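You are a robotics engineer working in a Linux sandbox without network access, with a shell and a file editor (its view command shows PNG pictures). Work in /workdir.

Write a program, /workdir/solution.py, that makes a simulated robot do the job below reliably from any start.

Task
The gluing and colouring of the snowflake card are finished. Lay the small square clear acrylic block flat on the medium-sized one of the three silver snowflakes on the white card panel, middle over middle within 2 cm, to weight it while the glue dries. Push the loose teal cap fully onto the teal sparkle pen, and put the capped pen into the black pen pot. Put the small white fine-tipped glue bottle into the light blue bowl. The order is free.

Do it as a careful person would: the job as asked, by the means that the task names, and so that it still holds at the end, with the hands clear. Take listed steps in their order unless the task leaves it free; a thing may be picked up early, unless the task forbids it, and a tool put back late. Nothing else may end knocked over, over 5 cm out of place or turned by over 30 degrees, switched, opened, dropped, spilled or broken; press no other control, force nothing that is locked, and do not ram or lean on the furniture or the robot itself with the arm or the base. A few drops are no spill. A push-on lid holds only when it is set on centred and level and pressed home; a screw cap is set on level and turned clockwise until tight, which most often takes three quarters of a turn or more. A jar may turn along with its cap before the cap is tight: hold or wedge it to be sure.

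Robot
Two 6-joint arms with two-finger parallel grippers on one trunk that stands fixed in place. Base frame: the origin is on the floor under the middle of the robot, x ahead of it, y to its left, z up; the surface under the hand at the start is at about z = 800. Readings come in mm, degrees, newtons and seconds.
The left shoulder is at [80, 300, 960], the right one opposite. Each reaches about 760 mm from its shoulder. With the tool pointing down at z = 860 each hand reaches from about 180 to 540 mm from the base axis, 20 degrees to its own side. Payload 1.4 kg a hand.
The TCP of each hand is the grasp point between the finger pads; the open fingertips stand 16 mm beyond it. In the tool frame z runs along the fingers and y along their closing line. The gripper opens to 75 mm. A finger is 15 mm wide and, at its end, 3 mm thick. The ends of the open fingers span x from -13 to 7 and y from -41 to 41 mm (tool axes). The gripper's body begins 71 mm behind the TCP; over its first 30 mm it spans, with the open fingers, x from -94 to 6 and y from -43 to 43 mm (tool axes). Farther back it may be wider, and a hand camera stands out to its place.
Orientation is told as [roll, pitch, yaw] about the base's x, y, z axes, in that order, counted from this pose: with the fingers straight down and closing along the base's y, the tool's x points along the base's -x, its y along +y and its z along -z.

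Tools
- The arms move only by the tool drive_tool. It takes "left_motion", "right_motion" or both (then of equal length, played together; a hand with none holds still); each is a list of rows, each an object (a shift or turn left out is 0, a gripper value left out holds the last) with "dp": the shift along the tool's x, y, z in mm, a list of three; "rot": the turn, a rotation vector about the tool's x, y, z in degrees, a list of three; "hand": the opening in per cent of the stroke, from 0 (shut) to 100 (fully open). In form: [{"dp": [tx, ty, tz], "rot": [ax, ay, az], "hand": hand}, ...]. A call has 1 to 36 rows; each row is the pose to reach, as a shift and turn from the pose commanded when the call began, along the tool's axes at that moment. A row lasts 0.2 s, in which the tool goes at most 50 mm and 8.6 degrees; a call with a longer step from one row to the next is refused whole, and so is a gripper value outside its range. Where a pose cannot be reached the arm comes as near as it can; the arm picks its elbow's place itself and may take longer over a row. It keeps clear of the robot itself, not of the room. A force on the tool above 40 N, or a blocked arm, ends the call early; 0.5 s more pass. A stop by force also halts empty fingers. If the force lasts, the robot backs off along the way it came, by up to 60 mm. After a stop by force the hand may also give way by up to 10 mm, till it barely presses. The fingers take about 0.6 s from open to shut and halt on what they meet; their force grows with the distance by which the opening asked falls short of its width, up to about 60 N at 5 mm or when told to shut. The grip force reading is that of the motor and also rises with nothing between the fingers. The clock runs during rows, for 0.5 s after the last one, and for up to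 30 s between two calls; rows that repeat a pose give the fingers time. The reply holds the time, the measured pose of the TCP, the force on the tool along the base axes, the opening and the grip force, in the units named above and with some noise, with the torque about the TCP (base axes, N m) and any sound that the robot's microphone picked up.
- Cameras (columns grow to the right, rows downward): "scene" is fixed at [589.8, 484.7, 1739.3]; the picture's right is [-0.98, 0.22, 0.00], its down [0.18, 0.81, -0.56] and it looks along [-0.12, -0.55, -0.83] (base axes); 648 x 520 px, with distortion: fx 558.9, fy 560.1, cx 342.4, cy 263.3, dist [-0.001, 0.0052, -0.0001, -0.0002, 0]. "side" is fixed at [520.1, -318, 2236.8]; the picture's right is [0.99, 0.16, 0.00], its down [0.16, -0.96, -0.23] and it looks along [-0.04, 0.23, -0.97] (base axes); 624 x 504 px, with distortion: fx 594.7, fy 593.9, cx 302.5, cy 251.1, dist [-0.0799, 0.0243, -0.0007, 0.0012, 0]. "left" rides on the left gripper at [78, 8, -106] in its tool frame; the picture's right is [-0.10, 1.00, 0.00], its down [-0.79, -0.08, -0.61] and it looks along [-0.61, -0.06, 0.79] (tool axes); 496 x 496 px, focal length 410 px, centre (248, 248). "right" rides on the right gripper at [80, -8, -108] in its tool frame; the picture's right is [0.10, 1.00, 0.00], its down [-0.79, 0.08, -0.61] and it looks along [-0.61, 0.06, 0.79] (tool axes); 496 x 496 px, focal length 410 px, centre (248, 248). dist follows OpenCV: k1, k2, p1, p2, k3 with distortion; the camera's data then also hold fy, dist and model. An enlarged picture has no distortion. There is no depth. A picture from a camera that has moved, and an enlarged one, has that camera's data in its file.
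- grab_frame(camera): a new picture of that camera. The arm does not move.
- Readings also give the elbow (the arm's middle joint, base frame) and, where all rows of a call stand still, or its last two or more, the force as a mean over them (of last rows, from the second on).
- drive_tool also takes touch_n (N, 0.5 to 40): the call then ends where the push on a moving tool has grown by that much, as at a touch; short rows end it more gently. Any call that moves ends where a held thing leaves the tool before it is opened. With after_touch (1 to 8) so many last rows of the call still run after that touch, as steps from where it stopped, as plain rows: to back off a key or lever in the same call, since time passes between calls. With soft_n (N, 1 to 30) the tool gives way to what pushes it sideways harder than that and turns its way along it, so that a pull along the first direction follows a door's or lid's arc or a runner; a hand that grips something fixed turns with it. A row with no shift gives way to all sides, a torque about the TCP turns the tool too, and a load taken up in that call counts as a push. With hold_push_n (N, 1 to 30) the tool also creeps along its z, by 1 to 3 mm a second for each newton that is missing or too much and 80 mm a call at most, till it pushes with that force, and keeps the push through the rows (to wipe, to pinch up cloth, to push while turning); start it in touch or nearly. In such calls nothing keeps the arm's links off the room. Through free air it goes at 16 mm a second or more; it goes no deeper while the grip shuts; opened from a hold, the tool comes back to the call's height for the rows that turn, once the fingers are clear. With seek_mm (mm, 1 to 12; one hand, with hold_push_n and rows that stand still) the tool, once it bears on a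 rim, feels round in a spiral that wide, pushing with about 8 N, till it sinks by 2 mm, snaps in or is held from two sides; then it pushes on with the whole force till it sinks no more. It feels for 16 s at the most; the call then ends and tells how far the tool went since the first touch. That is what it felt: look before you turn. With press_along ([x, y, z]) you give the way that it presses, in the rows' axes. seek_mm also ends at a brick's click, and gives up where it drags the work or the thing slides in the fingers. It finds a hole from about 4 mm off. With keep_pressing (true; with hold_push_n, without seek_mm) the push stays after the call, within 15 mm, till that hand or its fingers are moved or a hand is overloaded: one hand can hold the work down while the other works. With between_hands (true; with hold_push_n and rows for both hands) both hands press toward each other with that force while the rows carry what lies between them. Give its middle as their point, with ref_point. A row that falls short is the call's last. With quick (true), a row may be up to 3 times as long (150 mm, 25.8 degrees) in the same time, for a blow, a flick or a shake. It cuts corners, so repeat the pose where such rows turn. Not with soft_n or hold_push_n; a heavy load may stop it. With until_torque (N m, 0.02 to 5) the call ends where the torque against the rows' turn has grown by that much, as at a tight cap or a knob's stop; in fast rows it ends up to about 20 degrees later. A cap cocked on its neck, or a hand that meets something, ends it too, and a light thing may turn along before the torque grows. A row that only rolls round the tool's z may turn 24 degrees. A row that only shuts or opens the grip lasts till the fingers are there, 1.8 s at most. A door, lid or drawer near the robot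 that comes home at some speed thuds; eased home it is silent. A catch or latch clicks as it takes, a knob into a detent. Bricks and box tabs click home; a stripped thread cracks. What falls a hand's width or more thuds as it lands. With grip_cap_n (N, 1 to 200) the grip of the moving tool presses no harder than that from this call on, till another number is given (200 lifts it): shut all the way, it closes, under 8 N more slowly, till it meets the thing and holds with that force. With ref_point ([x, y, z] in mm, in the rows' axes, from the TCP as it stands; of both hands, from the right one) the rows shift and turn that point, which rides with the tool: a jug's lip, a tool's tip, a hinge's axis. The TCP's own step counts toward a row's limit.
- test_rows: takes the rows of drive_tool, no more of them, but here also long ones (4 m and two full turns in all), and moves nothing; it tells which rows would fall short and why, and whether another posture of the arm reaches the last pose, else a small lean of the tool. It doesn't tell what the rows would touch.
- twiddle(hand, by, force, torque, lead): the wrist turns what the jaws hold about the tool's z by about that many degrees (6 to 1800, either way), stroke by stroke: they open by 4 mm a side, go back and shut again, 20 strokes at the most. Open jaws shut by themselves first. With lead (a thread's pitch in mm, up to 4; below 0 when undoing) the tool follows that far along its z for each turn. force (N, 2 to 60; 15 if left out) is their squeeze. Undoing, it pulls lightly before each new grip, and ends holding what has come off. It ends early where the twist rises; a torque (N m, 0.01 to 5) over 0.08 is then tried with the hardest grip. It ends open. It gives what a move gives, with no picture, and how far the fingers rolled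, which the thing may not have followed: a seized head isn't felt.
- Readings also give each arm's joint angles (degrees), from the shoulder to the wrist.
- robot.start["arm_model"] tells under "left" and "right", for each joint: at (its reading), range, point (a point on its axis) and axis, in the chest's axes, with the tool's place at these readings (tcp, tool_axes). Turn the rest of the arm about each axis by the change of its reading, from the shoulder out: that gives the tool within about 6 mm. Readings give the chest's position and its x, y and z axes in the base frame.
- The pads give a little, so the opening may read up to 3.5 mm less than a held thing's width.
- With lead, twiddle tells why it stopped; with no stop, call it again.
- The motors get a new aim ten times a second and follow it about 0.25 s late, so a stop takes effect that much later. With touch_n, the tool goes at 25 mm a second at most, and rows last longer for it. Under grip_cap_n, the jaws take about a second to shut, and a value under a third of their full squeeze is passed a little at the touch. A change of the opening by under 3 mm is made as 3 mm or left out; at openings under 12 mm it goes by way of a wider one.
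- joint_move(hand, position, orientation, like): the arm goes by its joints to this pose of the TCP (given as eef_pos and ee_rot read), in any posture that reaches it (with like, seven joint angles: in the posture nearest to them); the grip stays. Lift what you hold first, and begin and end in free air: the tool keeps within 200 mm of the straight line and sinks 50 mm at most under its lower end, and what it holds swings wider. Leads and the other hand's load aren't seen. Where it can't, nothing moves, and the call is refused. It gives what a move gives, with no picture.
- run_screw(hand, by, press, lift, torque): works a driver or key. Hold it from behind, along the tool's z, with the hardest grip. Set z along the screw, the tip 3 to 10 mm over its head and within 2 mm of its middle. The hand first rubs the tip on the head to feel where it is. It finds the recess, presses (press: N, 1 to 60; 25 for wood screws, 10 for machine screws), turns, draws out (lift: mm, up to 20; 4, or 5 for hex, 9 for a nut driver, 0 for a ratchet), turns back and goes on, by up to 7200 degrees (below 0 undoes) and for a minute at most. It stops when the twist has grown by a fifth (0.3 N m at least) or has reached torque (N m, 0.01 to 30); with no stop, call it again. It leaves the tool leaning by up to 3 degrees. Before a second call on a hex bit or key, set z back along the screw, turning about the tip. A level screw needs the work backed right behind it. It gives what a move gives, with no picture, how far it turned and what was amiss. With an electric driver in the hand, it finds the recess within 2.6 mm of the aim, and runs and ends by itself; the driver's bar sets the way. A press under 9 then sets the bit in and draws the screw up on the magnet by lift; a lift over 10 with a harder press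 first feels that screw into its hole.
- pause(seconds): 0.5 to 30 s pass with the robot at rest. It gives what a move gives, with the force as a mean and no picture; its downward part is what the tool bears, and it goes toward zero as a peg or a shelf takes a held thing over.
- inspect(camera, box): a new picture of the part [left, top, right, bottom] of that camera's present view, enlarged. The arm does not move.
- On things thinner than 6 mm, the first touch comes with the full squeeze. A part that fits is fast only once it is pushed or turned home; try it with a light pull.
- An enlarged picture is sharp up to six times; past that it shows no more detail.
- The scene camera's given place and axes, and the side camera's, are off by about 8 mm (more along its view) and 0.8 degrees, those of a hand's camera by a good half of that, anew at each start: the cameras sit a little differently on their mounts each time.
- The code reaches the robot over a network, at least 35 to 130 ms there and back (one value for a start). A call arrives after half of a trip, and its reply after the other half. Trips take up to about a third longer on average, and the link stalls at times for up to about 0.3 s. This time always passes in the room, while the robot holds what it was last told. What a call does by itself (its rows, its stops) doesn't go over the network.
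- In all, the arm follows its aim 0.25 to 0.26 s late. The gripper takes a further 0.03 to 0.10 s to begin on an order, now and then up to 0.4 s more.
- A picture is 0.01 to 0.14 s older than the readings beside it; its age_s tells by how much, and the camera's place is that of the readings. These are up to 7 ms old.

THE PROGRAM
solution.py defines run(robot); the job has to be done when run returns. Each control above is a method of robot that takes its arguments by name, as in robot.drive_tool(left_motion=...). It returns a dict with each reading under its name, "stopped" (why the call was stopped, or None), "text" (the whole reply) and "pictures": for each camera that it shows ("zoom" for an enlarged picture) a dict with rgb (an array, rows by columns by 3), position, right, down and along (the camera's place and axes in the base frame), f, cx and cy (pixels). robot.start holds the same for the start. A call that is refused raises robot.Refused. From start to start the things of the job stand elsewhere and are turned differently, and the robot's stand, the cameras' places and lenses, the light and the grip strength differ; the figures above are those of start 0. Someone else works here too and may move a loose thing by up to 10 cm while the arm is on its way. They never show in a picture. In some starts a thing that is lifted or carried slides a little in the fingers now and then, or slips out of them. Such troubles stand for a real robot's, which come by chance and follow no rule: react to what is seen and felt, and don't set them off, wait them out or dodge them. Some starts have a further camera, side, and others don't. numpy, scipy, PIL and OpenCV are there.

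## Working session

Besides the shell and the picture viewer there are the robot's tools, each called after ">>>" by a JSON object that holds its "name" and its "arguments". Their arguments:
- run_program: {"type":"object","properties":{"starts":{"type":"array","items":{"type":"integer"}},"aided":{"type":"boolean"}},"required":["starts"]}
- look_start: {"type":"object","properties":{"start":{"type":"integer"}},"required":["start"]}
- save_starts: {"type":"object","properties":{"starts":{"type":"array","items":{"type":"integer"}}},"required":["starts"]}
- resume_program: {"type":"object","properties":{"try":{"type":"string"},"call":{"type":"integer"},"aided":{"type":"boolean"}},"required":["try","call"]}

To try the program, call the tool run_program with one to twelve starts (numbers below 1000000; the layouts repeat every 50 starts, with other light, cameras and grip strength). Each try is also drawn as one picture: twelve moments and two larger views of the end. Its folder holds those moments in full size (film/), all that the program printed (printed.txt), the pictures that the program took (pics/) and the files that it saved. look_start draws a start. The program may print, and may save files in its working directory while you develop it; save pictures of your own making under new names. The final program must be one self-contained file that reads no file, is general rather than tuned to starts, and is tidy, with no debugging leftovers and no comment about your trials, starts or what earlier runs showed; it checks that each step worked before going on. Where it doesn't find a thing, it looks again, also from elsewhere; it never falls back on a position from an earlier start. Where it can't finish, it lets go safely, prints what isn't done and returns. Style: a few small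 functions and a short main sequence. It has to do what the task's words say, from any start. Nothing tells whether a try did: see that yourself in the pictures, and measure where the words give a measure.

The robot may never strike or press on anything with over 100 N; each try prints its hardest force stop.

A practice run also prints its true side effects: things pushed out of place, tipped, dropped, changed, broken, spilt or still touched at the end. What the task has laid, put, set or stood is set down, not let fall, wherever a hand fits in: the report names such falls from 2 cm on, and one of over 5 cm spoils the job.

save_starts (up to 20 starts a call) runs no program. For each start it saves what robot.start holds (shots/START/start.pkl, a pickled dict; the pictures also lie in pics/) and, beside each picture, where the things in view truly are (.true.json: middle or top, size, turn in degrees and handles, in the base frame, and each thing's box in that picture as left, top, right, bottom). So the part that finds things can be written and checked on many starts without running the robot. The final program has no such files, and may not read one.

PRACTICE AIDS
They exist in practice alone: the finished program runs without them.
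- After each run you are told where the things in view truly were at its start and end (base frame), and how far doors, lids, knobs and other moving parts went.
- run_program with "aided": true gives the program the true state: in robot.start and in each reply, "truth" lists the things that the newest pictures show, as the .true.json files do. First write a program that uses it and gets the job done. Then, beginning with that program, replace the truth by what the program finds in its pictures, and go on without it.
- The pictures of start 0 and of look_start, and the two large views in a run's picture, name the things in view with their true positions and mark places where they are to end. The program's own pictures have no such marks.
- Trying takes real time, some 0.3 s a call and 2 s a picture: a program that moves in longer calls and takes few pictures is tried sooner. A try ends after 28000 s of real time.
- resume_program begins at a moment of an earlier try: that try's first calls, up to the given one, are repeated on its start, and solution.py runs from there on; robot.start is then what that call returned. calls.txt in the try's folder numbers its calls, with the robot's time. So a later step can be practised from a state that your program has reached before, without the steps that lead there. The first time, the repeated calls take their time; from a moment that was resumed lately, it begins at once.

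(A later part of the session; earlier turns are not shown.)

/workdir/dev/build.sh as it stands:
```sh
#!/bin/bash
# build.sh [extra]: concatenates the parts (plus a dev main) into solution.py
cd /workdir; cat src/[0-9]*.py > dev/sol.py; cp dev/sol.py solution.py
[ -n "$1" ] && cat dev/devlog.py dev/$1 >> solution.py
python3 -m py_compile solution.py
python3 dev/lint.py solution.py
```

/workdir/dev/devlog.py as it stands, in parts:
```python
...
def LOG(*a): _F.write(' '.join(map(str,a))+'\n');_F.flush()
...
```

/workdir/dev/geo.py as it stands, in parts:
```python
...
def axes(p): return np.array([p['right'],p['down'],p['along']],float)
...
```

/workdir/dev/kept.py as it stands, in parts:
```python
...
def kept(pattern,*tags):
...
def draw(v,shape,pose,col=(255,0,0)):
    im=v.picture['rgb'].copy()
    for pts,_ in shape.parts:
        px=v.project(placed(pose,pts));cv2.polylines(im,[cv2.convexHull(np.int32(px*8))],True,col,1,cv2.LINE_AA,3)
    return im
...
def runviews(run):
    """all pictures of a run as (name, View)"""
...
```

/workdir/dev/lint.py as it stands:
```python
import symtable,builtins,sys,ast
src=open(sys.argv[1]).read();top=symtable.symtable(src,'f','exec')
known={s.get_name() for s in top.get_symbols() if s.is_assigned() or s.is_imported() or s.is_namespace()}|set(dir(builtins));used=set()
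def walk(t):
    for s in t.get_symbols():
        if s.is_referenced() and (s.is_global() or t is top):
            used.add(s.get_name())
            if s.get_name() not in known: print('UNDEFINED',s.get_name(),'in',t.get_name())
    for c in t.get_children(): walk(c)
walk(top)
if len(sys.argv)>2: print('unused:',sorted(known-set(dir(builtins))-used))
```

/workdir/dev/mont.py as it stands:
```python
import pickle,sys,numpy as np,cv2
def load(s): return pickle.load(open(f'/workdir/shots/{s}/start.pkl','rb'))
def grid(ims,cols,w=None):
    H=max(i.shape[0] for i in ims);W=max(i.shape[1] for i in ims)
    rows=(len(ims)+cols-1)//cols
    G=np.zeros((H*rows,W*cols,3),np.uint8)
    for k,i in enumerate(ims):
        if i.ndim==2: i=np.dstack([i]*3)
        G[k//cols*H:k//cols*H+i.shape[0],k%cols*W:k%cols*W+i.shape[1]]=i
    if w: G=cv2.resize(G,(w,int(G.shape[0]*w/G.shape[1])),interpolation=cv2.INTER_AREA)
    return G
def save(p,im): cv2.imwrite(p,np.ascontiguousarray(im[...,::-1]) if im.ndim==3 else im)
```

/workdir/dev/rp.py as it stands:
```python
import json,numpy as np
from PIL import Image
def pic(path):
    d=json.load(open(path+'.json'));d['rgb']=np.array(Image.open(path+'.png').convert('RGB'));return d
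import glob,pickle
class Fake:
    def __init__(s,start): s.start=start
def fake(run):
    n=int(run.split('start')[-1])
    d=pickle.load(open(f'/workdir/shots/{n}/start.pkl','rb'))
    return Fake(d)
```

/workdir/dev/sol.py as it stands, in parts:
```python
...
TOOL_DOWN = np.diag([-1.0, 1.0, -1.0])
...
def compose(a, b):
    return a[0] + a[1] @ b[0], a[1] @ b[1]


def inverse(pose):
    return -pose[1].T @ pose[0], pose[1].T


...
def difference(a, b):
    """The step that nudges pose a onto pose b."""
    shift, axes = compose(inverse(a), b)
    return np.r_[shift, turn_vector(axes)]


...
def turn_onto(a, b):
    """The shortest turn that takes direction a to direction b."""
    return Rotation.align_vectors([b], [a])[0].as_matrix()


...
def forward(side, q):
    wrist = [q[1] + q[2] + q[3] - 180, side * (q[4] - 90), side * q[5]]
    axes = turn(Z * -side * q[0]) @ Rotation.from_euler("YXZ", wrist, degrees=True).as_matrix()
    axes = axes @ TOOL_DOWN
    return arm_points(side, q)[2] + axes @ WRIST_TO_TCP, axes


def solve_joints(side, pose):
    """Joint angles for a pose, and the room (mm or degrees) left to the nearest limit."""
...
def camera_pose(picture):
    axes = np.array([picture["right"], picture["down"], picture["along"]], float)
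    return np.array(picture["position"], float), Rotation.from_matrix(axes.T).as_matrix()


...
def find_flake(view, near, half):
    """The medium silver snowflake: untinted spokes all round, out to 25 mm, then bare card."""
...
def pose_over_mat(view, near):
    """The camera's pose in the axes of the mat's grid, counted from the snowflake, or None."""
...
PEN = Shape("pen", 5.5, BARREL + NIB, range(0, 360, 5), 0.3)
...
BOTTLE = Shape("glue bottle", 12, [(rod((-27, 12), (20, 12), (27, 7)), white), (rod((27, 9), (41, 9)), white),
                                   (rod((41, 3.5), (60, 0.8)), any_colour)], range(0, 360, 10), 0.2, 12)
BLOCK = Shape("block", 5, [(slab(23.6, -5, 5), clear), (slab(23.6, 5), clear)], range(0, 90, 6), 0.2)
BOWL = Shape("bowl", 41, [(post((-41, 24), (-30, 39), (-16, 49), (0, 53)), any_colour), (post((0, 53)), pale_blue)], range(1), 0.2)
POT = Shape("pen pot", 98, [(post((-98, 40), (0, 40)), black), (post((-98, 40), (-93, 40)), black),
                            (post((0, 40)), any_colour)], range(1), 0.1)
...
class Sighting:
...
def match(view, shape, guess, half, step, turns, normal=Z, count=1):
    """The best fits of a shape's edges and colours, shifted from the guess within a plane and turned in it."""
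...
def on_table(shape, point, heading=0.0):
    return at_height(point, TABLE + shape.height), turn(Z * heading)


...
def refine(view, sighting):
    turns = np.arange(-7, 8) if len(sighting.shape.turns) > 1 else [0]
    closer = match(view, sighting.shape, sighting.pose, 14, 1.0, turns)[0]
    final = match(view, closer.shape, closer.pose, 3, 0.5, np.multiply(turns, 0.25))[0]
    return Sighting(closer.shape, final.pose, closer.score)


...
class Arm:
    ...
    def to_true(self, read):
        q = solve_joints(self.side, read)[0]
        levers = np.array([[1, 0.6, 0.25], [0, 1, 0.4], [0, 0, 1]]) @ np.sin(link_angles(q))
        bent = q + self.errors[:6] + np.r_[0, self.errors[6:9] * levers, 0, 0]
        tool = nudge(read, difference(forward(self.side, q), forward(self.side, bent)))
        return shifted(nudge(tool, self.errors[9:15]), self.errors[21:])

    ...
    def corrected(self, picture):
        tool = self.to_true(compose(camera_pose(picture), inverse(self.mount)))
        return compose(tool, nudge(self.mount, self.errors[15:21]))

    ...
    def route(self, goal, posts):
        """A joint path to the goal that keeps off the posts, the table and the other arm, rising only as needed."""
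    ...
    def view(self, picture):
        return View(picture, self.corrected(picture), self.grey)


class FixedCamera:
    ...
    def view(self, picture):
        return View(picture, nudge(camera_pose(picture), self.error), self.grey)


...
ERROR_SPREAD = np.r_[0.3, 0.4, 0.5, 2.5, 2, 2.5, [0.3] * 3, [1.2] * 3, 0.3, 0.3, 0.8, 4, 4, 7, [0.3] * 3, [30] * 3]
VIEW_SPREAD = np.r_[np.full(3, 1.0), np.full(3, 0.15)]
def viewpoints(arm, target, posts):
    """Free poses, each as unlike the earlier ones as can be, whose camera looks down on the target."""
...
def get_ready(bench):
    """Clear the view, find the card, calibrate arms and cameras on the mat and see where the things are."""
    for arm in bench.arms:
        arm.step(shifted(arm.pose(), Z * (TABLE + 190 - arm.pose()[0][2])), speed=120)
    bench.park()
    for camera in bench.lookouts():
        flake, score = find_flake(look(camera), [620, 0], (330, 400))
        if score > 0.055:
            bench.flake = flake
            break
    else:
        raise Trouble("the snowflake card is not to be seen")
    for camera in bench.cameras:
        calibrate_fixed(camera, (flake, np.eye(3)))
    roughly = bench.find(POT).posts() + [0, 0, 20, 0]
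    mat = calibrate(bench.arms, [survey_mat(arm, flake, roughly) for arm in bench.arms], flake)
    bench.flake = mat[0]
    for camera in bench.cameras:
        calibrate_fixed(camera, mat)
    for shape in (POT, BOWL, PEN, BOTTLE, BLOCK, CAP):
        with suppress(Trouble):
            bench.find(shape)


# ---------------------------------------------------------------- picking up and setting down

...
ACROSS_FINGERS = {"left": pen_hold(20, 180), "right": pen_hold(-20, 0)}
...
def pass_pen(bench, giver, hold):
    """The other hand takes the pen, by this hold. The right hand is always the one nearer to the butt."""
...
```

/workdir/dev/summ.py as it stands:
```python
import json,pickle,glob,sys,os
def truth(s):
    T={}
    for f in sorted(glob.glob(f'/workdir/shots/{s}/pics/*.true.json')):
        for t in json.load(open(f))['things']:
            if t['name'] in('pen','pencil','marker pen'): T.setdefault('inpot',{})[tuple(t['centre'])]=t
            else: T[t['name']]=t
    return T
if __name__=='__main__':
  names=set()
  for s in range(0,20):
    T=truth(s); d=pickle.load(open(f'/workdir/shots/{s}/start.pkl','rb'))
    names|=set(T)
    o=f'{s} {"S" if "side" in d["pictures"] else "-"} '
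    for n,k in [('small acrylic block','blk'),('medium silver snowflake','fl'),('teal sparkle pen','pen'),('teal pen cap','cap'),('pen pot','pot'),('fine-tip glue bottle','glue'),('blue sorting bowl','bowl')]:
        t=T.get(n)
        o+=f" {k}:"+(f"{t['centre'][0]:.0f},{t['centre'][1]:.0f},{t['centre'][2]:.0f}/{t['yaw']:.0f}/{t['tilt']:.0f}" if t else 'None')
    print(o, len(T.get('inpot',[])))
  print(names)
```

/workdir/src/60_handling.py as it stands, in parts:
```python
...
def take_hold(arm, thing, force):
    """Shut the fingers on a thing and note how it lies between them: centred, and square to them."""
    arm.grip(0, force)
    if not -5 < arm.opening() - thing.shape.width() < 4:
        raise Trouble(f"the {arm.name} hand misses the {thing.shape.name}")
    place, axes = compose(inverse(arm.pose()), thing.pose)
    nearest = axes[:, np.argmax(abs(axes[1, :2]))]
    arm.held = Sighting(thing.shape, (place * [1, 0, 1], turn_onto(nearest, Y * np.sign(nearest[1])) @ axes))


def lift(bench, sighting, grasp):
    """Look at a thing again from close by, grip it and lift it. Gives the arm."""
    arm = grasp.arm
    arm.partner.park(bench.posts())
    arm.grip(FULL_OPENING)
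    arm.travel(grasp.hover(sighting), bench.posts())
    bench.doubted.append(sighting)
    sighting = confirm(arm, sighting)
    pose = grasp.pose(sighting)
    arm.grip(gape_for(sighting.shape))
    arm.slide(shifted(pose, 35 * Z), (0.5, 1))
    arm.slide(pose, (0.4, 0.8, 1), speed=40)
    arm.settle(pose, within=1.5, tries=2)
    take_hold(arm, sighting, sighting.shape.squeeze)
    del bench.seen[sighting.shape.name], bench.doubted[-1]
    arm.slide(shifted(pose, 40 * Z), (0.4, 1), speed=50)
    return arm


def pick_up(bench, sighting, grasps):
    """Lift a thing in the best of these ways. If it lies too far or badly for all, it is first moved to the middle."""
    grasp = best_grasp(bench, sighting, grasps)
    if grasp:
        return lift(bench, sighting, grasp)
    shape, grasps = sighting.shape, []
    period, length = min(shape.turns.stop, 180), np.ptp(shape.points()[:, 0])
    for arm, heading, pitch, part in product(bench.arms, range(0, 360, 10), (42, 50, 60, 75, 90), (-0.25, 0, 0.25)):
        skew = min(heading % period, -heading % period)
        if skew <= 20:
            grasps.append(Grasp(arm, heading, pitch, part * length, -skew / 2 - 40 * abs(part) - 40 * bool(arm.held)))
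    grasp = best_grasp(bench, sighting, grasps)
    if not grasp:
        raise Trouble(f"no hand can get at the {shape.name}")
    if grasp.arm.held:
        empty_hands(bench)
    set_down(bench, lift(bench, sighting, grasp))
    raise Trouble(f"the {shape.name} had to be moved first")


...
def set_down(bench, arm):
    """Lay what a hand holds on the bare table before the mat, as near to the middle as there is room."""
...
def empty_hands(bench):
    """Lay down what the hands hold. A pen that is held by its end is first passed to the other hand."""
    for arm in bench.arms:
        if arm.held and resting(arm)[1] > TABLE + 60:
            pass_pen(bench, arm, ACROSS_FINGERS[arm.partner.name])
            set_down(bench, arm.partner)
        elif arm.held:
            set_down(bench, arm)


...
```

View /workdir/runs/026_start11/film.png

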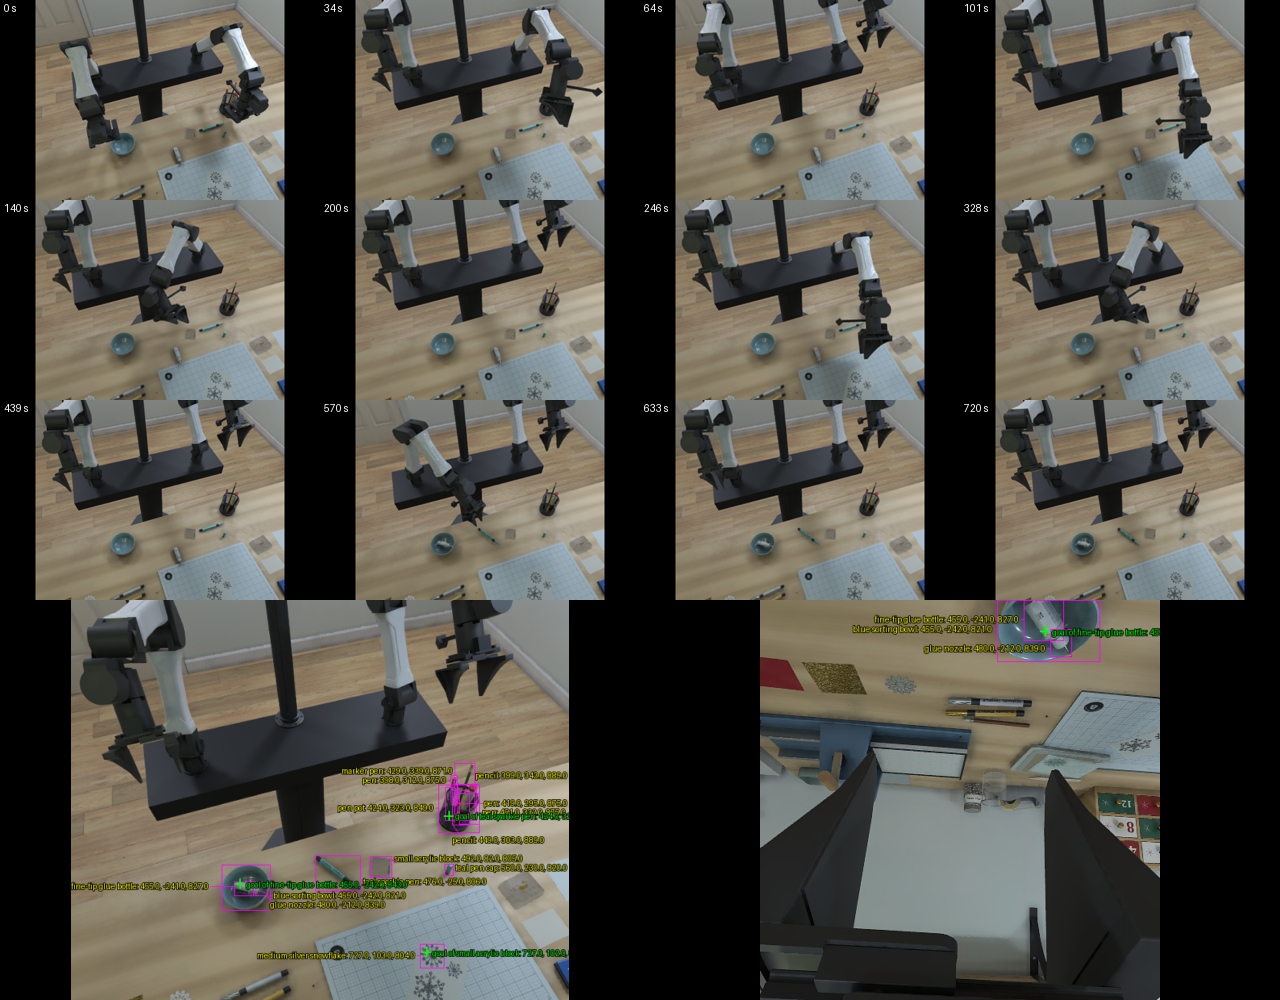

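```bash
cd /workdir/dev && cat > k9.py <<'E'
from kept import *
ims=[]
for run,tag,vs,T,name,pose in list(kept('026_start10','tri'))[:1]:
    print(pose[0],pose[1][:,0],T['teal sparkle pen'])
    ims+=[draw(v,PEN,pose) for v in vs]
b,names,get=runviews('026_start10')
hs=[n for n in names if n.endswith(('left','right'))];print(hs[-22:])
i=[k for k,n in enumerate(hs) if int(n.split('_')[0])>135]
ims+=[get(hs[k]).picture['rgb'] for k in i[:6]];print([hs[k] for k in i[:6]])
save('/workdir/v/a.png',grid(ims,4,1400))
E
python3 k9.py
```

```text
[ 438.2 -127.5 1081.3] [0.5 0.9 0. ] {'name': 'teal sparkle pen', 'centre': [434.0, -125.0, 1079.0], 'size': [11.0, 11.0, 139.0], 'yaw': 60.0, 'tilt': 121, 'foot_top_z': [1039.0, 1120.0]}
['053_right', '058_right', '063_right', '067_right', '096_right', '113_right', '121_right', '128_right', '172_left', '187_left', '188_right', '213_left', '234_right', '235_left', '249_right', '250_left', '293_left', '313_right', '314_left', '331_right', '332_left', '376_right']
['172_left', '187_left', '188_right', '213_left', '234_right', '235_left']
```

View /workdir/v/a.png

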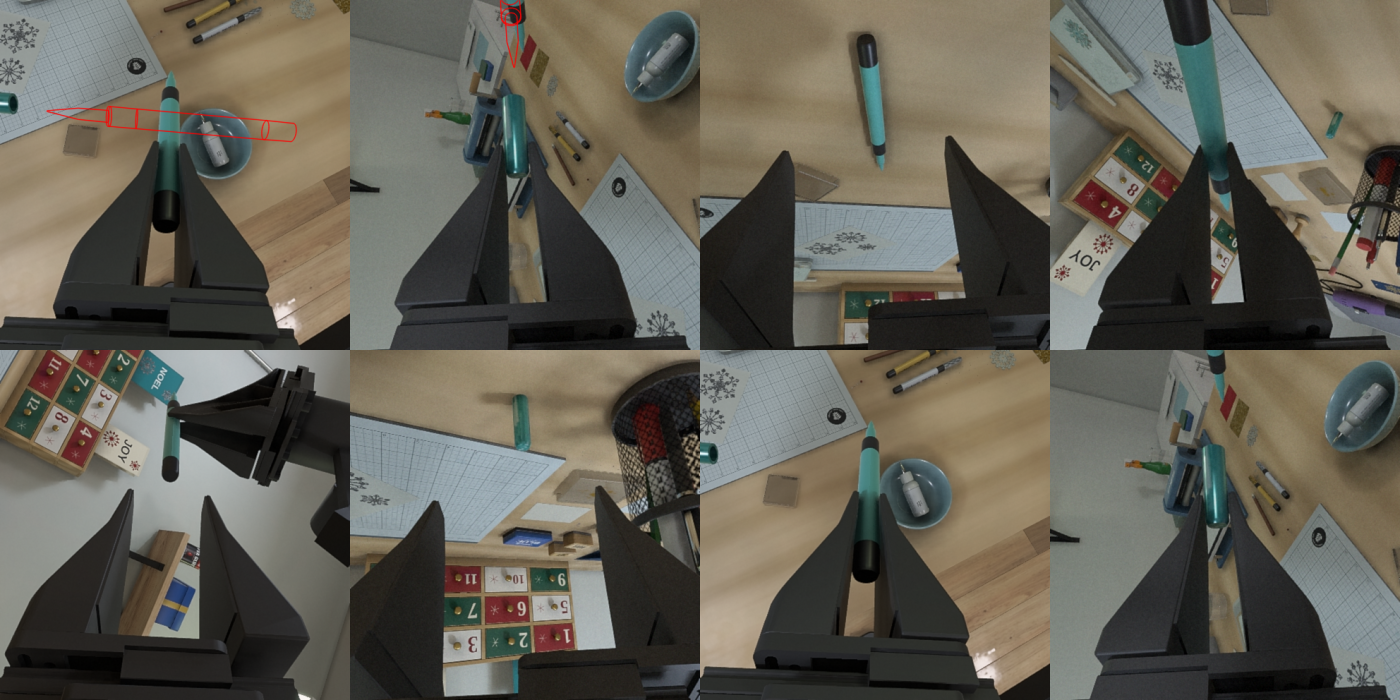

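```bash
cd /workdir && python3 - <<'E'
def sub(path,a,b,cnt=1):
    s=open(path).read();assert a in s,(path,a);open(path,'w').write(s.replace(a,b,cnt))
H='src/60_handling.py'
sub(H,'''    nearest = axes[:, np.argmax(abs(axes[1, :2]))]
    arm.held = Sighting(thing.shape, (place * [1, 0, 1], turn_onto(nearest, Y * np.sign(nearest[1])) @ axes))''',
'''    side = axes[:, 0] if abs(axes[1, 0]) < 0.7 else axes[:, 1]
    arm.held = Sighting(thing.shape, (place * [1, 0, 1], turn_onto(side, side * [1, 0, 1]) @ axes))''')
sub(H,'''    arm = grasp.arm
    arm.partner.park''','''    arm = grasp.arm
    if arm.held:
        empty_hands(bench)
    arm.partner.park''')
sub(H,'''    if grasp.arm.held:
        empty_hands(bench)
    set_down(bench, lift''','''    set_down(bench, lift''')
sub(H,'''            pass_pen(bench, arm, ACROSS_FINGERS[arm.partner.name])
            set_down(bench, arm.partner)
        elif arm.held:
''','''            with suppress(Trouble):
                pass_pen(bench, arm, ACROSS_FINGERS[arm.partner.name])
                arm = arm.partner
        if arm.held:
''')
E
dev/build.sh m_g.py; cd dev; cat > k10.py <<'E'
from kept import *
b,names,get=runviews('026_start11');L=b.left
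print(L.errors)
for n in names[:40]:
    if n.endswith('left'):
        p=pic(f'/workdir/runs/026_start11/pics/{n}');t=compose(camera_pose(p),inverse(L.mount));print(n,t[0],solve_joints(1,t)[0].round())
L.errors=np.zeros(24)
posts=Sighting(POT,on_table(POT,[435.5,333])).posts()+[0,0,20,0]
v=b.cameras[0];v.error=np.zeros(6);flake,s=find_flake(v.view(pic('/workdir/runs/026_start11/pics/'+[n for n in names if n.endswith('scene')][-1])),[620,0],(330,400));print(flake)
for p in islice(viewpoints(L,flake,posts),10): print(p[0],solve_joints(1,p)[0].round())
E
python3 k10.py; grep -v 'stops so far: .$' ../runs/026_start11/log.txt | sed -n '50,90p' | grep -v inspect | cut -c1-170
```

```text
UNDEFINED tweak in run
[  0.    0.2  -0.2  -5.   -0.8   2.8  -2.1   0.5   0.6  -0.3   1.   -1.3  -0.5  -0.1  -0.6   0.5  -3.2   0.5  -0.    0.5   0.  -24.5   4.7 -21.6]
000_left [496.9 300.8 880.8] [-0. 54. 49. 78. 90. -0.]
023_left [ 556.7  167.4 1006. ] [15. 32. 62. 50. 90. -0.]
026_left [597.5  28.4 944.1] [ 33.  51.  48.  53. 126. 108.]
030_left [484.1  50.  910.3] [ 45.  45.  70.  46. 132. -27.]
034_left [ 666.3  195.2 1062.5] [   8.   45.   38.   56.   71. -110.]
038_left [564.1 204.2 996. ] [ 16.  17.  98.  21.  90. -90.]
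043_left [717.6 129.3 912.8] [10. 67. 33. 36. 86. 86.]
065_left [ 556.8  167.1 1006.5] [15. 32. 62. 50. 90. -0.]
068_left [596.3  27.1 945.7] [ 33.  51.  48.  53. 126. 108.]
072_left [484.   49.8 911.9] [ 45.  44.  71.  46. 131. -28.]
076_left [ 666.   196.5 1067.9] [   8.   45.   37.   56.   71. -110.]
078_left [566.  206.4 999.3] [ 15.  16.  99.  19.  90. -91.]
082_left [715.7 126.3 910.5] [10. 67. 32. 37. 86. 86.]
105_left [ 555.8  167.8 1005.5] [15. 32. 61. 51. 90. -0.]
108_left [597.8  26.9 943. ] [ 33.  52.  48.  53. 126. 108.]
112_left [483.5  49.6 912.2] [ 45.  45.  70.  46. 132. -27.]
116_left [ 667.3  195.4 1062.5] [   8.   46.   37.   57.   71. -110.]
[738. 113. 804.]
[ 554.5  168.1 1003.2] [15. 32. 62. 51. 90. -0.]
[598.2  27.3 946.6] [ 33.  52.  47.  53. 127. 108.]
[484.3  50.6 913.3] [ 45.  44.  70.  46. 132. -27.]
[ 669.3  195.3 1066.1] [   8.   46.   35.   57.   71. -110.]
[ 566.2  204.6 1000.1] [ 16.  16.  97.  21.  90. -90.]
[718.  128.1 913.6] [10. 66. 34. 35. 86. 86.]
[519.4  77.9 969.4] [ 29.  23.  88.  29. 113.  56.]
[614.7 127.4 982.3] [ 26.  54.  35.  60. 107. -64.]
[584.4 146.1 964.4] [ 21.  52.  36.  66. 114.  40.]
[585.6 125.1 958.4] [ 29.  36.  77.  27. 113. -65.]
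  confirm pen 0.53 [-2.5  6.5  0. ]
  grip right 10.4 25.8 [490.9 164.3 817. ] [-2.9, -3.2, 1.0]
490s lift pen@[500.2 199.  805.5]/90:0.54 right h350 p42 a-35.0 -> right cpu0.3
== set_down 507s [-14. -25. 102.  69.  82. -11.] [-14. -25. 102.  68.  82. -10.]
507s PRINT Setback: the pen had to be moved first.
515s best_grasp pen@[501.1  -6.  805.5]/31:0.68 ->  cpu0.0
515s best_grasp pen@[501.1  -6.  805.5]/31:0.68 -> left h0 p42 a0.0 cpu0.4
  confirm pen 0.41 [-1.9  1.2  0. ]
  grip left 10.4 27.5 [494.4  -8.7 815.3] [-0.9, -0.2, 1.1]
535s lift pen@[501.1  -6.  805.5]/31:0.68 left h0 p42 a0.0 -> left cpu0.4
== set_down 551s [-10. -19.  94.  75.  85. -12.] [-14. -25. 102.  69.  82. -10.]
551s PRINT Setback: the pen had to be moved first.
562s best_grasp pen@[481.3 -24.4 805.5]/30:0.66 ->  cpu0.0
562s best_grasp pen@[481.3 -24.4 805.5]/30:0.66 -> right h0 p42 a0.0 cpu0.4
  confirm pen 0.48 [-0.7  0.2  0. ]
  grip right 10.4 26.7 [474.2 -28.  816.5] [-2.4, -0.8, 0.3]
581s lift pen@[481.3 -24.4 805.5]/30:0.66 right h0 p42 a0.0 -> right cpu0.4
== set_down 594s [-10. -19.  94.  75.  85. -12.] [-14. -25. 102.  69.  82. -10.]
594s PRINT Setback: the pen had to be moved first.
602s best_grasp pen@[479.4 -25.5 805.5]/30:0.62 ->  cpu0.0
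602s best_grasp pen@[479.4 -25.5 805.5]/30:0.62 -> right h0 p42 a0.0 cpu0.4
  confirm pen 0.47 [-1.1 -0.1  0. ]
  grip right 10.4 28.0 [472.6 -29.1 817.1] [-0.8, 0.6, 0.1]
620s lift pen@[479.4 -25.5 805.5]/30:0.62 right h0 p42 a0.0 -> right cpu0.3
== set_down 633s [-10. -19.  94.  75.  85. -12.] [-14. -26. 103.  68.  81. -10.]
633s PRINT Setback: the pen had to be moved first.
  flake [0. 0. 0.] 0.144
644s best_grasp block@[499.9  79.8 805. ]/62:0.40 -> left h270 p42 a-15 cpu0.0
651s PRINT Setback: the block is no longer where it was seen.
  flake [0. 0. 0.] 0.144
```

```bash
cd /workdir/dev; cat > k10.py <<'E'
from kept import *
ims=[]
for run,tag,vs,T,name,pose in kept('026_start11','confirm!','confirm'):
    sh={'block':BLOCK,'pen':PEN,'bowl':BOWL,'glue bottle':BOTTLE}[name];t=T[{'block':'small acrylic block','pen':'teal sparkle pen','bowl':'blue sorting bowl','glue bottle':'fine-tip glue bottle'}[name]]
    now=refine(vs[0],match(vs[0],sh,pose,24,1.5,range(-15,16,5) if len(sh.turns)>1 else [0])[0])
    print(tag,name,round(now.score,2),'before',pose[0]-t['centre'],'now',now.pose[0]-t['centre'],'cam',vs[0].pose[0])
    if tag=='confirm!': ims.append(draw(vs[0],sh,now.pose))
save('/workdir/v/a.png',grid(ims[:2],2))
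b,names,get=runviews('026_start11');L=b.left;print(b.flake,b.right.errors)
print([n for n in names if n.endswith('left')][12:30])
L.errors=np.zeros(24);b.right.errors=np.zeros(24)
posts=Sighting(POT,on_table(POT,[435.5,333])).posts()+[0,0,20,0]
def setpose(a,q):
    p=forward(a.side,np.array(q,float));a.readings[a.name+'_eef_pos']=p[0];a.readings[a.name+'_ee_rot']=Rotation.from_matrix(p[1]@TOOL_DOWN).as_euler('xyz',degrees=True)
setpose(b.right,[-13,-25,102,69,82,-11])
for q,g in (([10,67,33,36,86,86],[-13,-25,102,69,82,-11]),([10,67,33,36,86,86],[29,23,88,29,113,56]),([8,46,37,57,71,-110],[16,17,98,21,90,-90])):
    setpose(L,q);path=L.route(forward(1,np.array(g,float)),posts);print(len(path))
    for x in path[::5]: print('   ',x.round(),forward(1,x)[0].round())
E
python3 k10.py; awk '$2>40 && $2<54 || $2>140 && $2<152' ../runs/026_start11/calls.txt | tr '\n' ';'
```

```text
confirm glue bottle 0.37 before [ 0.7 -0.5  0. ] now [-1.8 -1.5  0. ] cam [404.7 -27.  933.7]
confirm bowl 0.25 before [ 2.2 -1.  20. ] now [ 0.2 -4.  20. ] cam [ 374.4 -353.   893.9]
confirm pen 0.53 before [ 5.2  0.  -0.5] now [ 2.8  6.5 -0.5] cam [467.2 -27.  893.3]
confirm pen 0.41 before [ 4.1  0.  -0.5] now [ 2.2  1.3 -0.5] cam [ 317.1 -106.6  872.1]
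confirm pen 0.48 before [ 3.3 -0.4 -0.5] now [ 2.6 -0.2 -0.5] cam [ 308.3 -133.6  879.6]
confirm pen 0.47 before [ 4.4 -0.5 -0.5] now [ 3.3 -0.6 -0.5] cam [ 305.3 -137.7  878.8]
confirm! block 0.03 before [ 7.9 -2.2  0. ] now [-7.   1.6  0. ] cam [323.3 179.8 898.8]
confirm! block 0.05 before [166.7  56.    0. ] now [135.5  36.3   0. ] cam [454.3 147.7 896. ]
confirm! block 0.03 before [ 7.6 -2.   0. ] now [-8.1  2.3  0. ] cam [322.7 180.9 898.5]
confirm! block 0.03 before [166.7  56.    0. ] now [136.   84.8   0. ] cam [452.2 148.8 900.4]
[732.2 101.4 804. ] [-0.2 -0.1 -0.1  0.1 -0.3 -1.   0.1 -0.  -0.   0.5 -0.3  0.7  0.1  0.1 -0.  -1.2  0.3  4.7  0.1 -0.  -0.2  1.6  0.5  0.7]
['082_left', '105_left', '108_left', '112_left', '116_left', '135_left', '138_left', '141_left', '145_left', '166_left', '171_left', '173_left', '178_left', '180_left', '186_left', '205_left', '207_left', '211_left']
44
    [10. 67. 33. 36. 86. 86.] [717. 128. 907.]
    [ 8. 60. 38. 39. 86. 79.] [701. 151. 938.]
    [ 5. 48. 47. 43. 85. 66.] [663. 190. 986.]
    [ 2. 36. 56. 47. 85. 54.] [ 615.  227. 1026.]
    [-1. 25. 65. 51. 84. 41.] [ 559.  260. 1059.]
    [-4. 13. 74. 55. 84. 29.] [ 497.  288. 1082.]
    [-7.  1. 83. 60. 83. 16.] [ 431.  310. 1096.]
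    [ -9. -11.  91.  64.  83.   4.] [ 365.  326. 1099.]
    [-12. -23. 100.  68.  82.  -9.] [ 301.  336. 1092.]
27
    [10. 67. 33. 36. 86. 86.] [717. 128. 907.]
    [13. 61. 41. 35. 90. 82.] [698. 112. 919.]
    [17. 51. 53. 33. 96. 75.] [659.  91. 938.]
    [ 21.  41.  66.  32. 102.  68.] [613.  79. 953.]
    [ 26.  31.  78.  30. 108.  61.] [563.  76. 965.]
    [ 29.  23.  88.  29. 113.  56.] [521.  80. 971.]
30
    [   8.   46.   37.   57.   71. -110.] [ 667.  200. 1055.]
    [   9.   43.   44.   53.   73. -108.] [ 661.  198. 1050.]
    [  11.   37.   57.   45.   77. -104.] [ 646.  195. 1040.]
    [  12.   31.   69.   38.   81. -100.] [ 627.  195. 1028.]
    [ 14.  25.  81.  31.  85. -96.] [ 604.  196. 1013.]
    [ 15.  19.  93.  24.  88. -92.] [576. 199. 997.]
34 46.4 s drive_tool;35 47.9 s drive_tool;36 48.7 s drive_tool;37 48.8 s grab_frame;38 52.3 s drive_tool;39 53.8 s pause;91 140.3 s drive_tool;92 141.1 s drive_tool;93 141.2 s grab_frame;94 145.0 s drive_tool;95 145.8 s drive_tool;96 147.0 s drive_tool;97 147.0 s grab_frame;98 149.6 s drive_tool;99 151.1 s pause;100 151.9 s drive_tool;
```

View /workdir/v/a.png

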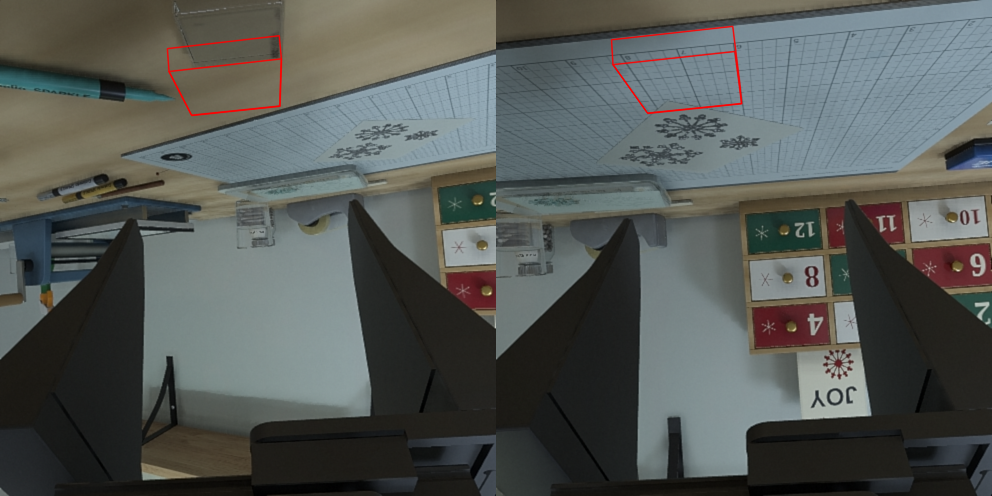

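```bash
cd /workdir/dev; cat > k11.py <<'E'
from kept import *
run='026_start11';b,names,get=runviews(run);L=b.left;E=L.errors.copy()
flake=np.array([738,113,804.]);mat=(np.array([727,103,804.]),np.eye(3))
for n in names:
    if n.endswith('left') and int(n.split('_')[0])>0:
        p=pic(f'/workdir/runs/{run}/pics/{n}');t=compose(camera_pose(p),inverse(L.mount));q=solve_joints(1,t)[0]
        L.errors=np.zeros(24);om=pose_over_mat(L.view(p),flake)
        if om is None: print(n,q.round(),None);continue
        true=compose(mat,om);raw=difference(camera_pose(p),true);L.errors=E
        if int(n.split('_')[0])<45 or int(n.split('_')[0])>225: print(n,q.round(),'raw',raw,'cal',difference(L.corrected(p),true))
E
python3 k11.py
```

```text
023_left [15. 32. 62. 50. 90. -0.] None
026_left [ 33.  51.  48.  53. 126. 108.] raw [ -3.6  18.9 -17.9   1.8   0.7 -10.4] cal [-1.9  1.9 -1.3 -0.4 -0.5 -1.4]
030_left [ 45.  45.  70.  46. 132. -27.] None
034_left [   8.   45.   38.   56.   71. -110.] raw [-11.8  29.3 -16.2   2.6   6.7   3.4] cal [ 0.5  4.6 -3.7  0.8  0.1  0.1]
038_left [ 16.  17.  98.  21.  90. -90.] raw [-15.3  16.2 -18.    0.1   8.7   1.5] cal [ 9.9  6.4 -9.6  0.6  0.9  0.1]
043_left [10. 67. 33. 36. 86. 86.] raw [ 21.8  16.  -38.9  -0.6  -4.1  -7.2] cal [ 23.3   6.5 -16.2  -0.4  -0.9  -0.8]
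065_left [15. 32. 62. 50. 90. -0.] None
068_left [ 33.  51.  48.  53. 126. 108.] None
072_left [ 45.  44.  71.  46. 131. -28.] None
105_left [15. 32. 61. 51. 90. -0.] None
112_left [ 45.  45.  70.  46. 132. -27.] None
138_left [ 33.  52.  47.  52. 126. 108.] None
141_left [ 45.  45.  70.  46. 132. -27.] None
166_left [15. 33. 61. 52. 90. -1.] None
171_left [ 33.  52.  48.  53. 127. 108.] None
173_left [ 45.  45.  70.  46. 132. -27.] None
207_left [ 33.  52.  47.  52. 127. 108.] None
211_left [ 45.  45.  71.  46. 132. -27.] None
231_left [15. 33. 61. 51. 90. -1.] raw [-9.8 -5.5 -9.5 -8.1  2.9 -2.9] cal [ 1.1  8.9  2.8 -1.4  0.2 -0.4]
234_left [ 33.  52.  47.  53. 127. 109.] None
238_left [ 45.  45.  70.  46. 132. -28.] None
241_left [   8.   44.   39.   55.   71. -110.] raw [-12.8  30.  -15.6   2.7   6.7   3.4] cal [-0.5  5.2 -3.1  1.   0.2  0.2]
243_left [ 15.  16.  98.  21.  90. -90.] raw [-63.7   9.1  -1.3  -0.3   3.   -2.8] cal [-40.7   0.    0.8   0.4  -4.7  -4.3]
249_left [10. 64. 38. 32. 86. 86.] raw [ 24.4  10.5 -32.6  -0.3  -2.3  -6.2] cal [ 27.1   1.3 -10.1  -0.2   0.8   0.3]
253_left [ 30.  23.  87.  30. 113.  56.] raw [ -0.   -6.1 -20.   -3.1   0.6  -7.2] cal [ 1.3  0.3 -4.3 -0.1  0.1  0.2]
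257_left [ 26.  53.  37.  59. 107. -64.] raw [-34.    5.  -13.9  -3.3   9.6  -0.4] cal [-8.9  1.9 -4.9  0.   0.5 -0.2]
381_left [ 51.  62.  42.  74. 139.  74.] None
503_left [ 25.  13. 119.   6.  89.  -5.] None
526_left [ 20.  43.  77.  21. 105.  10.] None
551_left [ 25.  13. 119.   5.  89.  -5.] None
570_left [ 20.  42.  78.  21. 104.  10.] None
```

```bash
cd /workdir/dev; cat > k12.py <<'E'
from kept import *
run='026_start11';b,names,get=runviews(run);L=b.left;E=L.errors.copy()
mat=(np.array([727,103,804.]),np.eye(3));S=[]
for n in names:
    if n.endswith('left') and 0<int(n.split('_')[0])<300:
        p=pic(f'/workdir/runs/{run}/pics/{n}');L.errors=E;om=pose_over_mat(L.view(p),mat[0])
        if om is not None: S.append((n,p,compose(mat,om)))
print(len(S),[s[0] for s in S])
pickle.dump(S,open('/tmp/s11.pkl','wb'))
def fit(spread,tag,home=True):
    def mis(x):
        L.errors=x;return np.concatenate([x/spread,(L.to_true(L.home)[0]-L.home[0])/(2 if home else 1e3)]+[difference(L.corrected(p),t)/VIEW_SPREAD for n,p,t in S])
    x=least_squares(mis,np.zeros(24)).x;x=least_squares(mis,x,loss='soft_l1',f_scale=2).x;mis(x)
    R=np.array([difference(L.corrected(p),t) for n,p,t in S]);print(tag,'x',x,'\n   med',np.median(abs(R),0),'max',abs(R).max(0),'home',L.to_true(L.home)[0]-L.home[0]);return R
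fit(ERROR_SPREAD,'std')
s=ERROR_SPREAD.copy();s[:6]=4;fit(s,'loose joints')
s[21:]=0.5;R=fit(s,'loose joints, no shift');fit(s,'same, no home',False)
for (n,p,t),r in zip(S,R): print(n,r)
E
python3 k12.py
```

```text
37 ['023_left', '026_left', '030_left', '034_left', '038_left', '043_left', '065_left', '068_left', '072_left', '076_left', '078_left', '082_left', '105_left', '108_left', '112_left', '116_left', '135_left', '138_left', '141_left', '145_left', '166_left', '171_left', '173_left', '178_left', '186_left', '205_left', '207_left', '211_left', '213_left', '231_left', '234_left', '238_left', '241_left', '243_left', '249_left', '253_left', '257_left']
std x [ -0.2   0.3  -0.8  -6.7  -0.5   3.6  -1.3   0.4   1.1  -0.6  -0.4  -0.4  -0.2  -0.1  -0.2   3.   -3.1   1.6  -0.    0.2   0.1 -34.6   4.3 -12.8] 
   med [1.8 1.6 1.2 0.1 0.1 0.1] max [52.3  8.7 15.4  1.4  5.4  4.4] home [-2.   1.7 -2.2]
loose joints x [ -0.3   1.7  -3.3  -6.1  -0.5   3.8  -1.5   1.    1.1  -0.7  -0.6   0.3  -0.2  -0.1   0.1   3.3  -5.4   3.2  -0.    0.2   0.1 -40.1   5.5  -9.2] 
   med [1.9 1.7 1.3 0.1 0.1 0.1] max [55.3  7.9 14.9  1.4  5.3  4.4] home [-3.7  2.8 -0.5]
loose joints, no shift x [ -0.6   0.1   1.9  -9.8  -0.7   3.4  -1.6   1.    1.7  -0.3  -0.   -0.7  -0.2  -0.1  -0.1   3.3  -1.1   1.   -0.    0.2   0.1 -33.4   0.6  -3.7] 
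   med [1.7 2.3 0.8 0.1 0.1 0.1] max [48.4 11.8 15.7  1.3  5.2  4.3] home [-0.5  0.7 -2.7]
same, no home x [ -0.6  -0.1   2.3  -9.9  -0.7   3.3  -1.6   0.8   1.7  -0.    0.3  -0.   -0.2  -0.1  -0.2   3.    0.1   0.1  -0.    0.2   0.1 -32.6   0.6  -4.2] 
   med [1.8 2.2 0.8 0.1 0.1 0.1] max [48.  11.9 15.9  1.3  5.2  4.3] home [-0.3  0.9 -4. ]
023_left [-0.4  4.4  2.2 -0.4  0.1 -0.2]
026_left [-0.1 -0.9 -0.4  0.  -0.2 -0.1]
030_left [ 1.5 -0.7  0.   0.2  0.   0.1]
034_left [-4.1  1.4 -0.2  0.1 -0.1 -0. ]
038_left [ 8.4 -3.  -3.2  0.   0.4  0.1]
043_left [ 19.7   2.3 -15.7   0.2   0.1   0.1]
065_left [-0.6  3.9  3.  -0.4  0.1 -0.1]
068_left [-0.7 -1.4 -0.1 -0.  -0.2 -0.1]
072_left [ 1.  -0.4 -0.1  0.2  0.1  0.1]
076_left [-5.8  1.8  0.8  0.1  0.1 -0. ]
078_left [-48.4 -11.8   7.8  -0.5  -4.9  -4.1]
082_left [ 13.2   1.  -13.    0.2  -0.2  -0.1]
105_left [-0.5  4.   2.2 -0.5  0.1 -0.2]
108_left [ 0.2 -0.6 -0.8  0.  -0.1 -0. ]
112_left [ 1.4 -3.   0.1 -0.   0.   0.2]
116_left [-6.8  2.  -0.2  0.   0.  -0. ]
135_left [-1.1  4.   2.2 -0.4  0.1 -0.1]
138_left [ 0.1 -1.5  0.6 -0.  -0.2 -0. ]
141_left [ 1.6 -1.7  0.2  0.1  0.   0.2]
145_left [-5.7  2.5  0.3  0.  -0.  -0. ]
166_left [-0.3  3.5  2.6 -0.4  0.  -0.2]
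171_left [ 0.5 -0.9 -0.6 -0.  -0.2  0. ]
173_left [ 1.7 -1.9 -0.1  0.1 -0.   0.2]
178_left [-5.6  1.9  0.3  0.  -0.  -0. ]
186_left [ 11.    0.  -11.    0.2   0.1   0. ]
205_left [-1.2  3.9  2.8 -0.4  0.1 -0.1]
207_left [-0.3 -1.  -0.   0.  -0.2 -0.1]
211_left [ 2.  -2.7  0.6 -0.  -0.   0.2]
213_left [ 14.2   9.7 -14.5   1.3   2.    3. ]
231_left [-0.   3.6  2.2 -0.3  0.  -0.2]
234_left [-0.2 -0.4 -0.1  0.1 -0.2 -0.1]
238_left [ 1.7 -2.  -0.4  0.1 -0.   0.2]
241_left [-5.3  2.3  0.1  0.1  0.  -0. ]
243_left [-42.2  -9.    7.1  -0.2  -5.2  -4.3]
249_left [24.3 -3.  -8.6  0.3  1.6  1.1]
253_left [ 1.7 -5.3 -1.1  0.7  0.5  1.2]
257_left [-12.1  -3.7  -4.8  -0.   -0.1  -0. ]
```

```bash
cd /workdir/dev; cat > k13.py <<'E'
from kept import *
run='026_start11';b,names,get=runviews(run);L=b.left;ims=[]
for n in ('038_left','078_left','243_left','503_left'):
    p=pic(f'/workdir/runs/{run}/pics/{n}');print(n,p['position'],np.round(p['along'],3).tolist(),p.get('age_s'));ims.append(p['rgb'])
save('/workdir/v/a.png',grid(ims,4,1500))
E
python3 k13.py
```

```text
038_left [518.3, 299.9, 1078.3] [0.331, -0.723, -0.606] 0.038
078_left [519.0, 302.9, 1080.0] [0.339, -0.729, -0.594] 0.031
243_left [519.2, 304.4, 1080.4] [0.334, -0.726, -0.6] 0.041
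503_left [339.4, 187.1, 915.7] [0.83, -0.528, -0.18] 0.048
```

View /workdir/v/a.png

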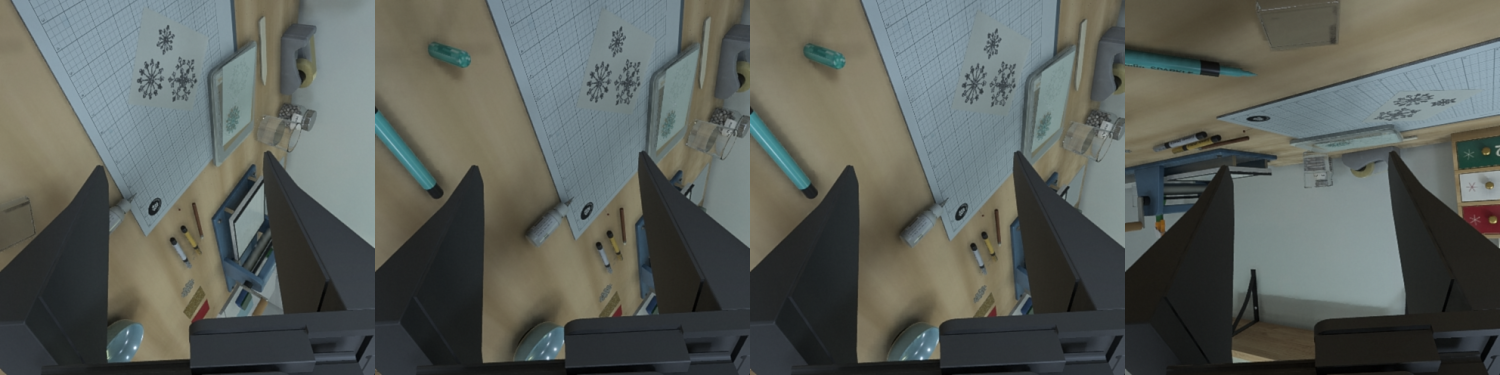

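```bash
cd /workdir; awk '$2>80 && $2<108' runs/026_start11/calls.txt | sed 's/ s / /;s/drive_tool/D/;s/grab_frame/G/' | tr '\n' ';'; cat > dev/m_r.py <<'E'
def run(robot):
    ims=[]
    def show(r): LOG(r.get('time'),r['left_eef_pos'],r['left_ee_rot'],r['left_joint angles'],r['left_elbow'],r['left_force'],r['left_ft_torque'])
    show(robot.start);LOG(robot.start['text'][:600])
    for k in range(8):
        ims.append(robot.grab_frame(camera='left')['pictures']['left']['rgb']);show(robot.pause(seconds=0.5+k*0.13))
    ims=[cv2.resize(i,(330,330)) for i in ims]
    cv2.imwrite('seq.png',np.vstack([np.hstack(ims[:4]),np.hstack(ims[4:])])[...,::-1])
E
dev/build.sh m_r.py
```

```text
58 84.3 D;59 85.1 D;60 85.1 G;61 88.9 D;62 89.7 D;63 89.8 G;64 91.8 D;65 91.9 G;66 100.7 D;67 102.3 D;68 102.4 G;69 105.9 D;70 107.4 pause;UNDEFINED MOUTH in mouth_is_near
```

>>> {"name": "resume_program", "arguments": {"try": "026_start11", "call": 64}}

```text
start 11: the program ran to its end; ended at 105 s after 16 calls; force stops 0; side effects: none; picture: runs/027_start11/film.png
truly, at the start (base frame, mm): small acrylic block middle [492.0, 82.0, 805.0], turned -117.0 degrees; medium silver snowflake middle [727.0, 103.0, 804.0], turned -88.0 degrees; teal sparkle pen middle [495.0, 199.0, 806.0], turned -90.0 degrees; pen pot middle [424.0, 323.0, 849.0], turned -99.0 degrees; fine-tip glue bottle middle [575.0, -20.0, 812.0], turned -90.0 degrees; blue sorting bowl middle [455.0, -242.0, 821.0], turned 102.0 degrees; pencil middle [449.0, 303.0, 889.0], turned 142.0 degrees; pen middle [451.0, 332.0, 875.0], turned -163.0 degrees; pen middle [419.0, 295.0, 875.0], turned 83.0 degrees; marker pen middle [429.0, 339.0, 871.0], turned 7.0 degrees; pen middle [398.0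, 312.0, 875.0], turned 21.0 degrees; pencil middle [399.0, 343.0, 889.0], turned -37.0 degrees; teal pen cap middle [560.0, 230.0, 820.0], turned -90.0 degrees; large acrylic block middle [655.0, 375.0, 806.0], turned -82.0 degrees; white background card middle [670.0, 500.0, 800.0], turned -94.0 degrees; silver sparkle pen middle [664.0, -268.0, 806.0], turned 95.0 degrees
truly, at the end (base frame, mm): small acrylic block middle [492.0, 82.0, 805.0], turned -117.0 degrees; medium silver snowflake middle [727.0, 103.0, 804.0], turned -88.0 degrees; teal sparkle pen middle [495.0, 199.0, 806.0], turned -90.0 degrees; pen pot middle [424.0, 323.0, 849.0], turned -99.0 degrees; fine-tip glue bottle middle [575.0, -20.0, 812.0], turned -90.0 degrees; blue sorting bowl middle [455.0, -242.0, 821.0], turned 102.0 degrees; pencil middle [449.0, 303.0, 889.0], turned 142.0 degrees; teal pen cap middle [560.0, 230.0, 820.0], turned -90.0 degrees; pen middle [419.0, 295.0, 875.0], turned 83.0 degrees; pen middle [451.0, 332.0, 875.0], turned -163.0 degrees; pen middle [398.0, 312.0, 875.0], turned 21.0 degrees; marker pen middle [429.0, 339.0, 871.0], turned 7.0 degrees; pencil middle [399.0, 343.0, 889.0], turned -37.0 degrees; large acrylic block middle [655.0, 375.0, 806.0], turned -82.0 degrees; glue nozzle middle [615.0, -20.0, 812.0], turned -90.0 degrees; small silver snowflake middle [769.0, 133.0, 804.0], turned -67.0 degrees
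```

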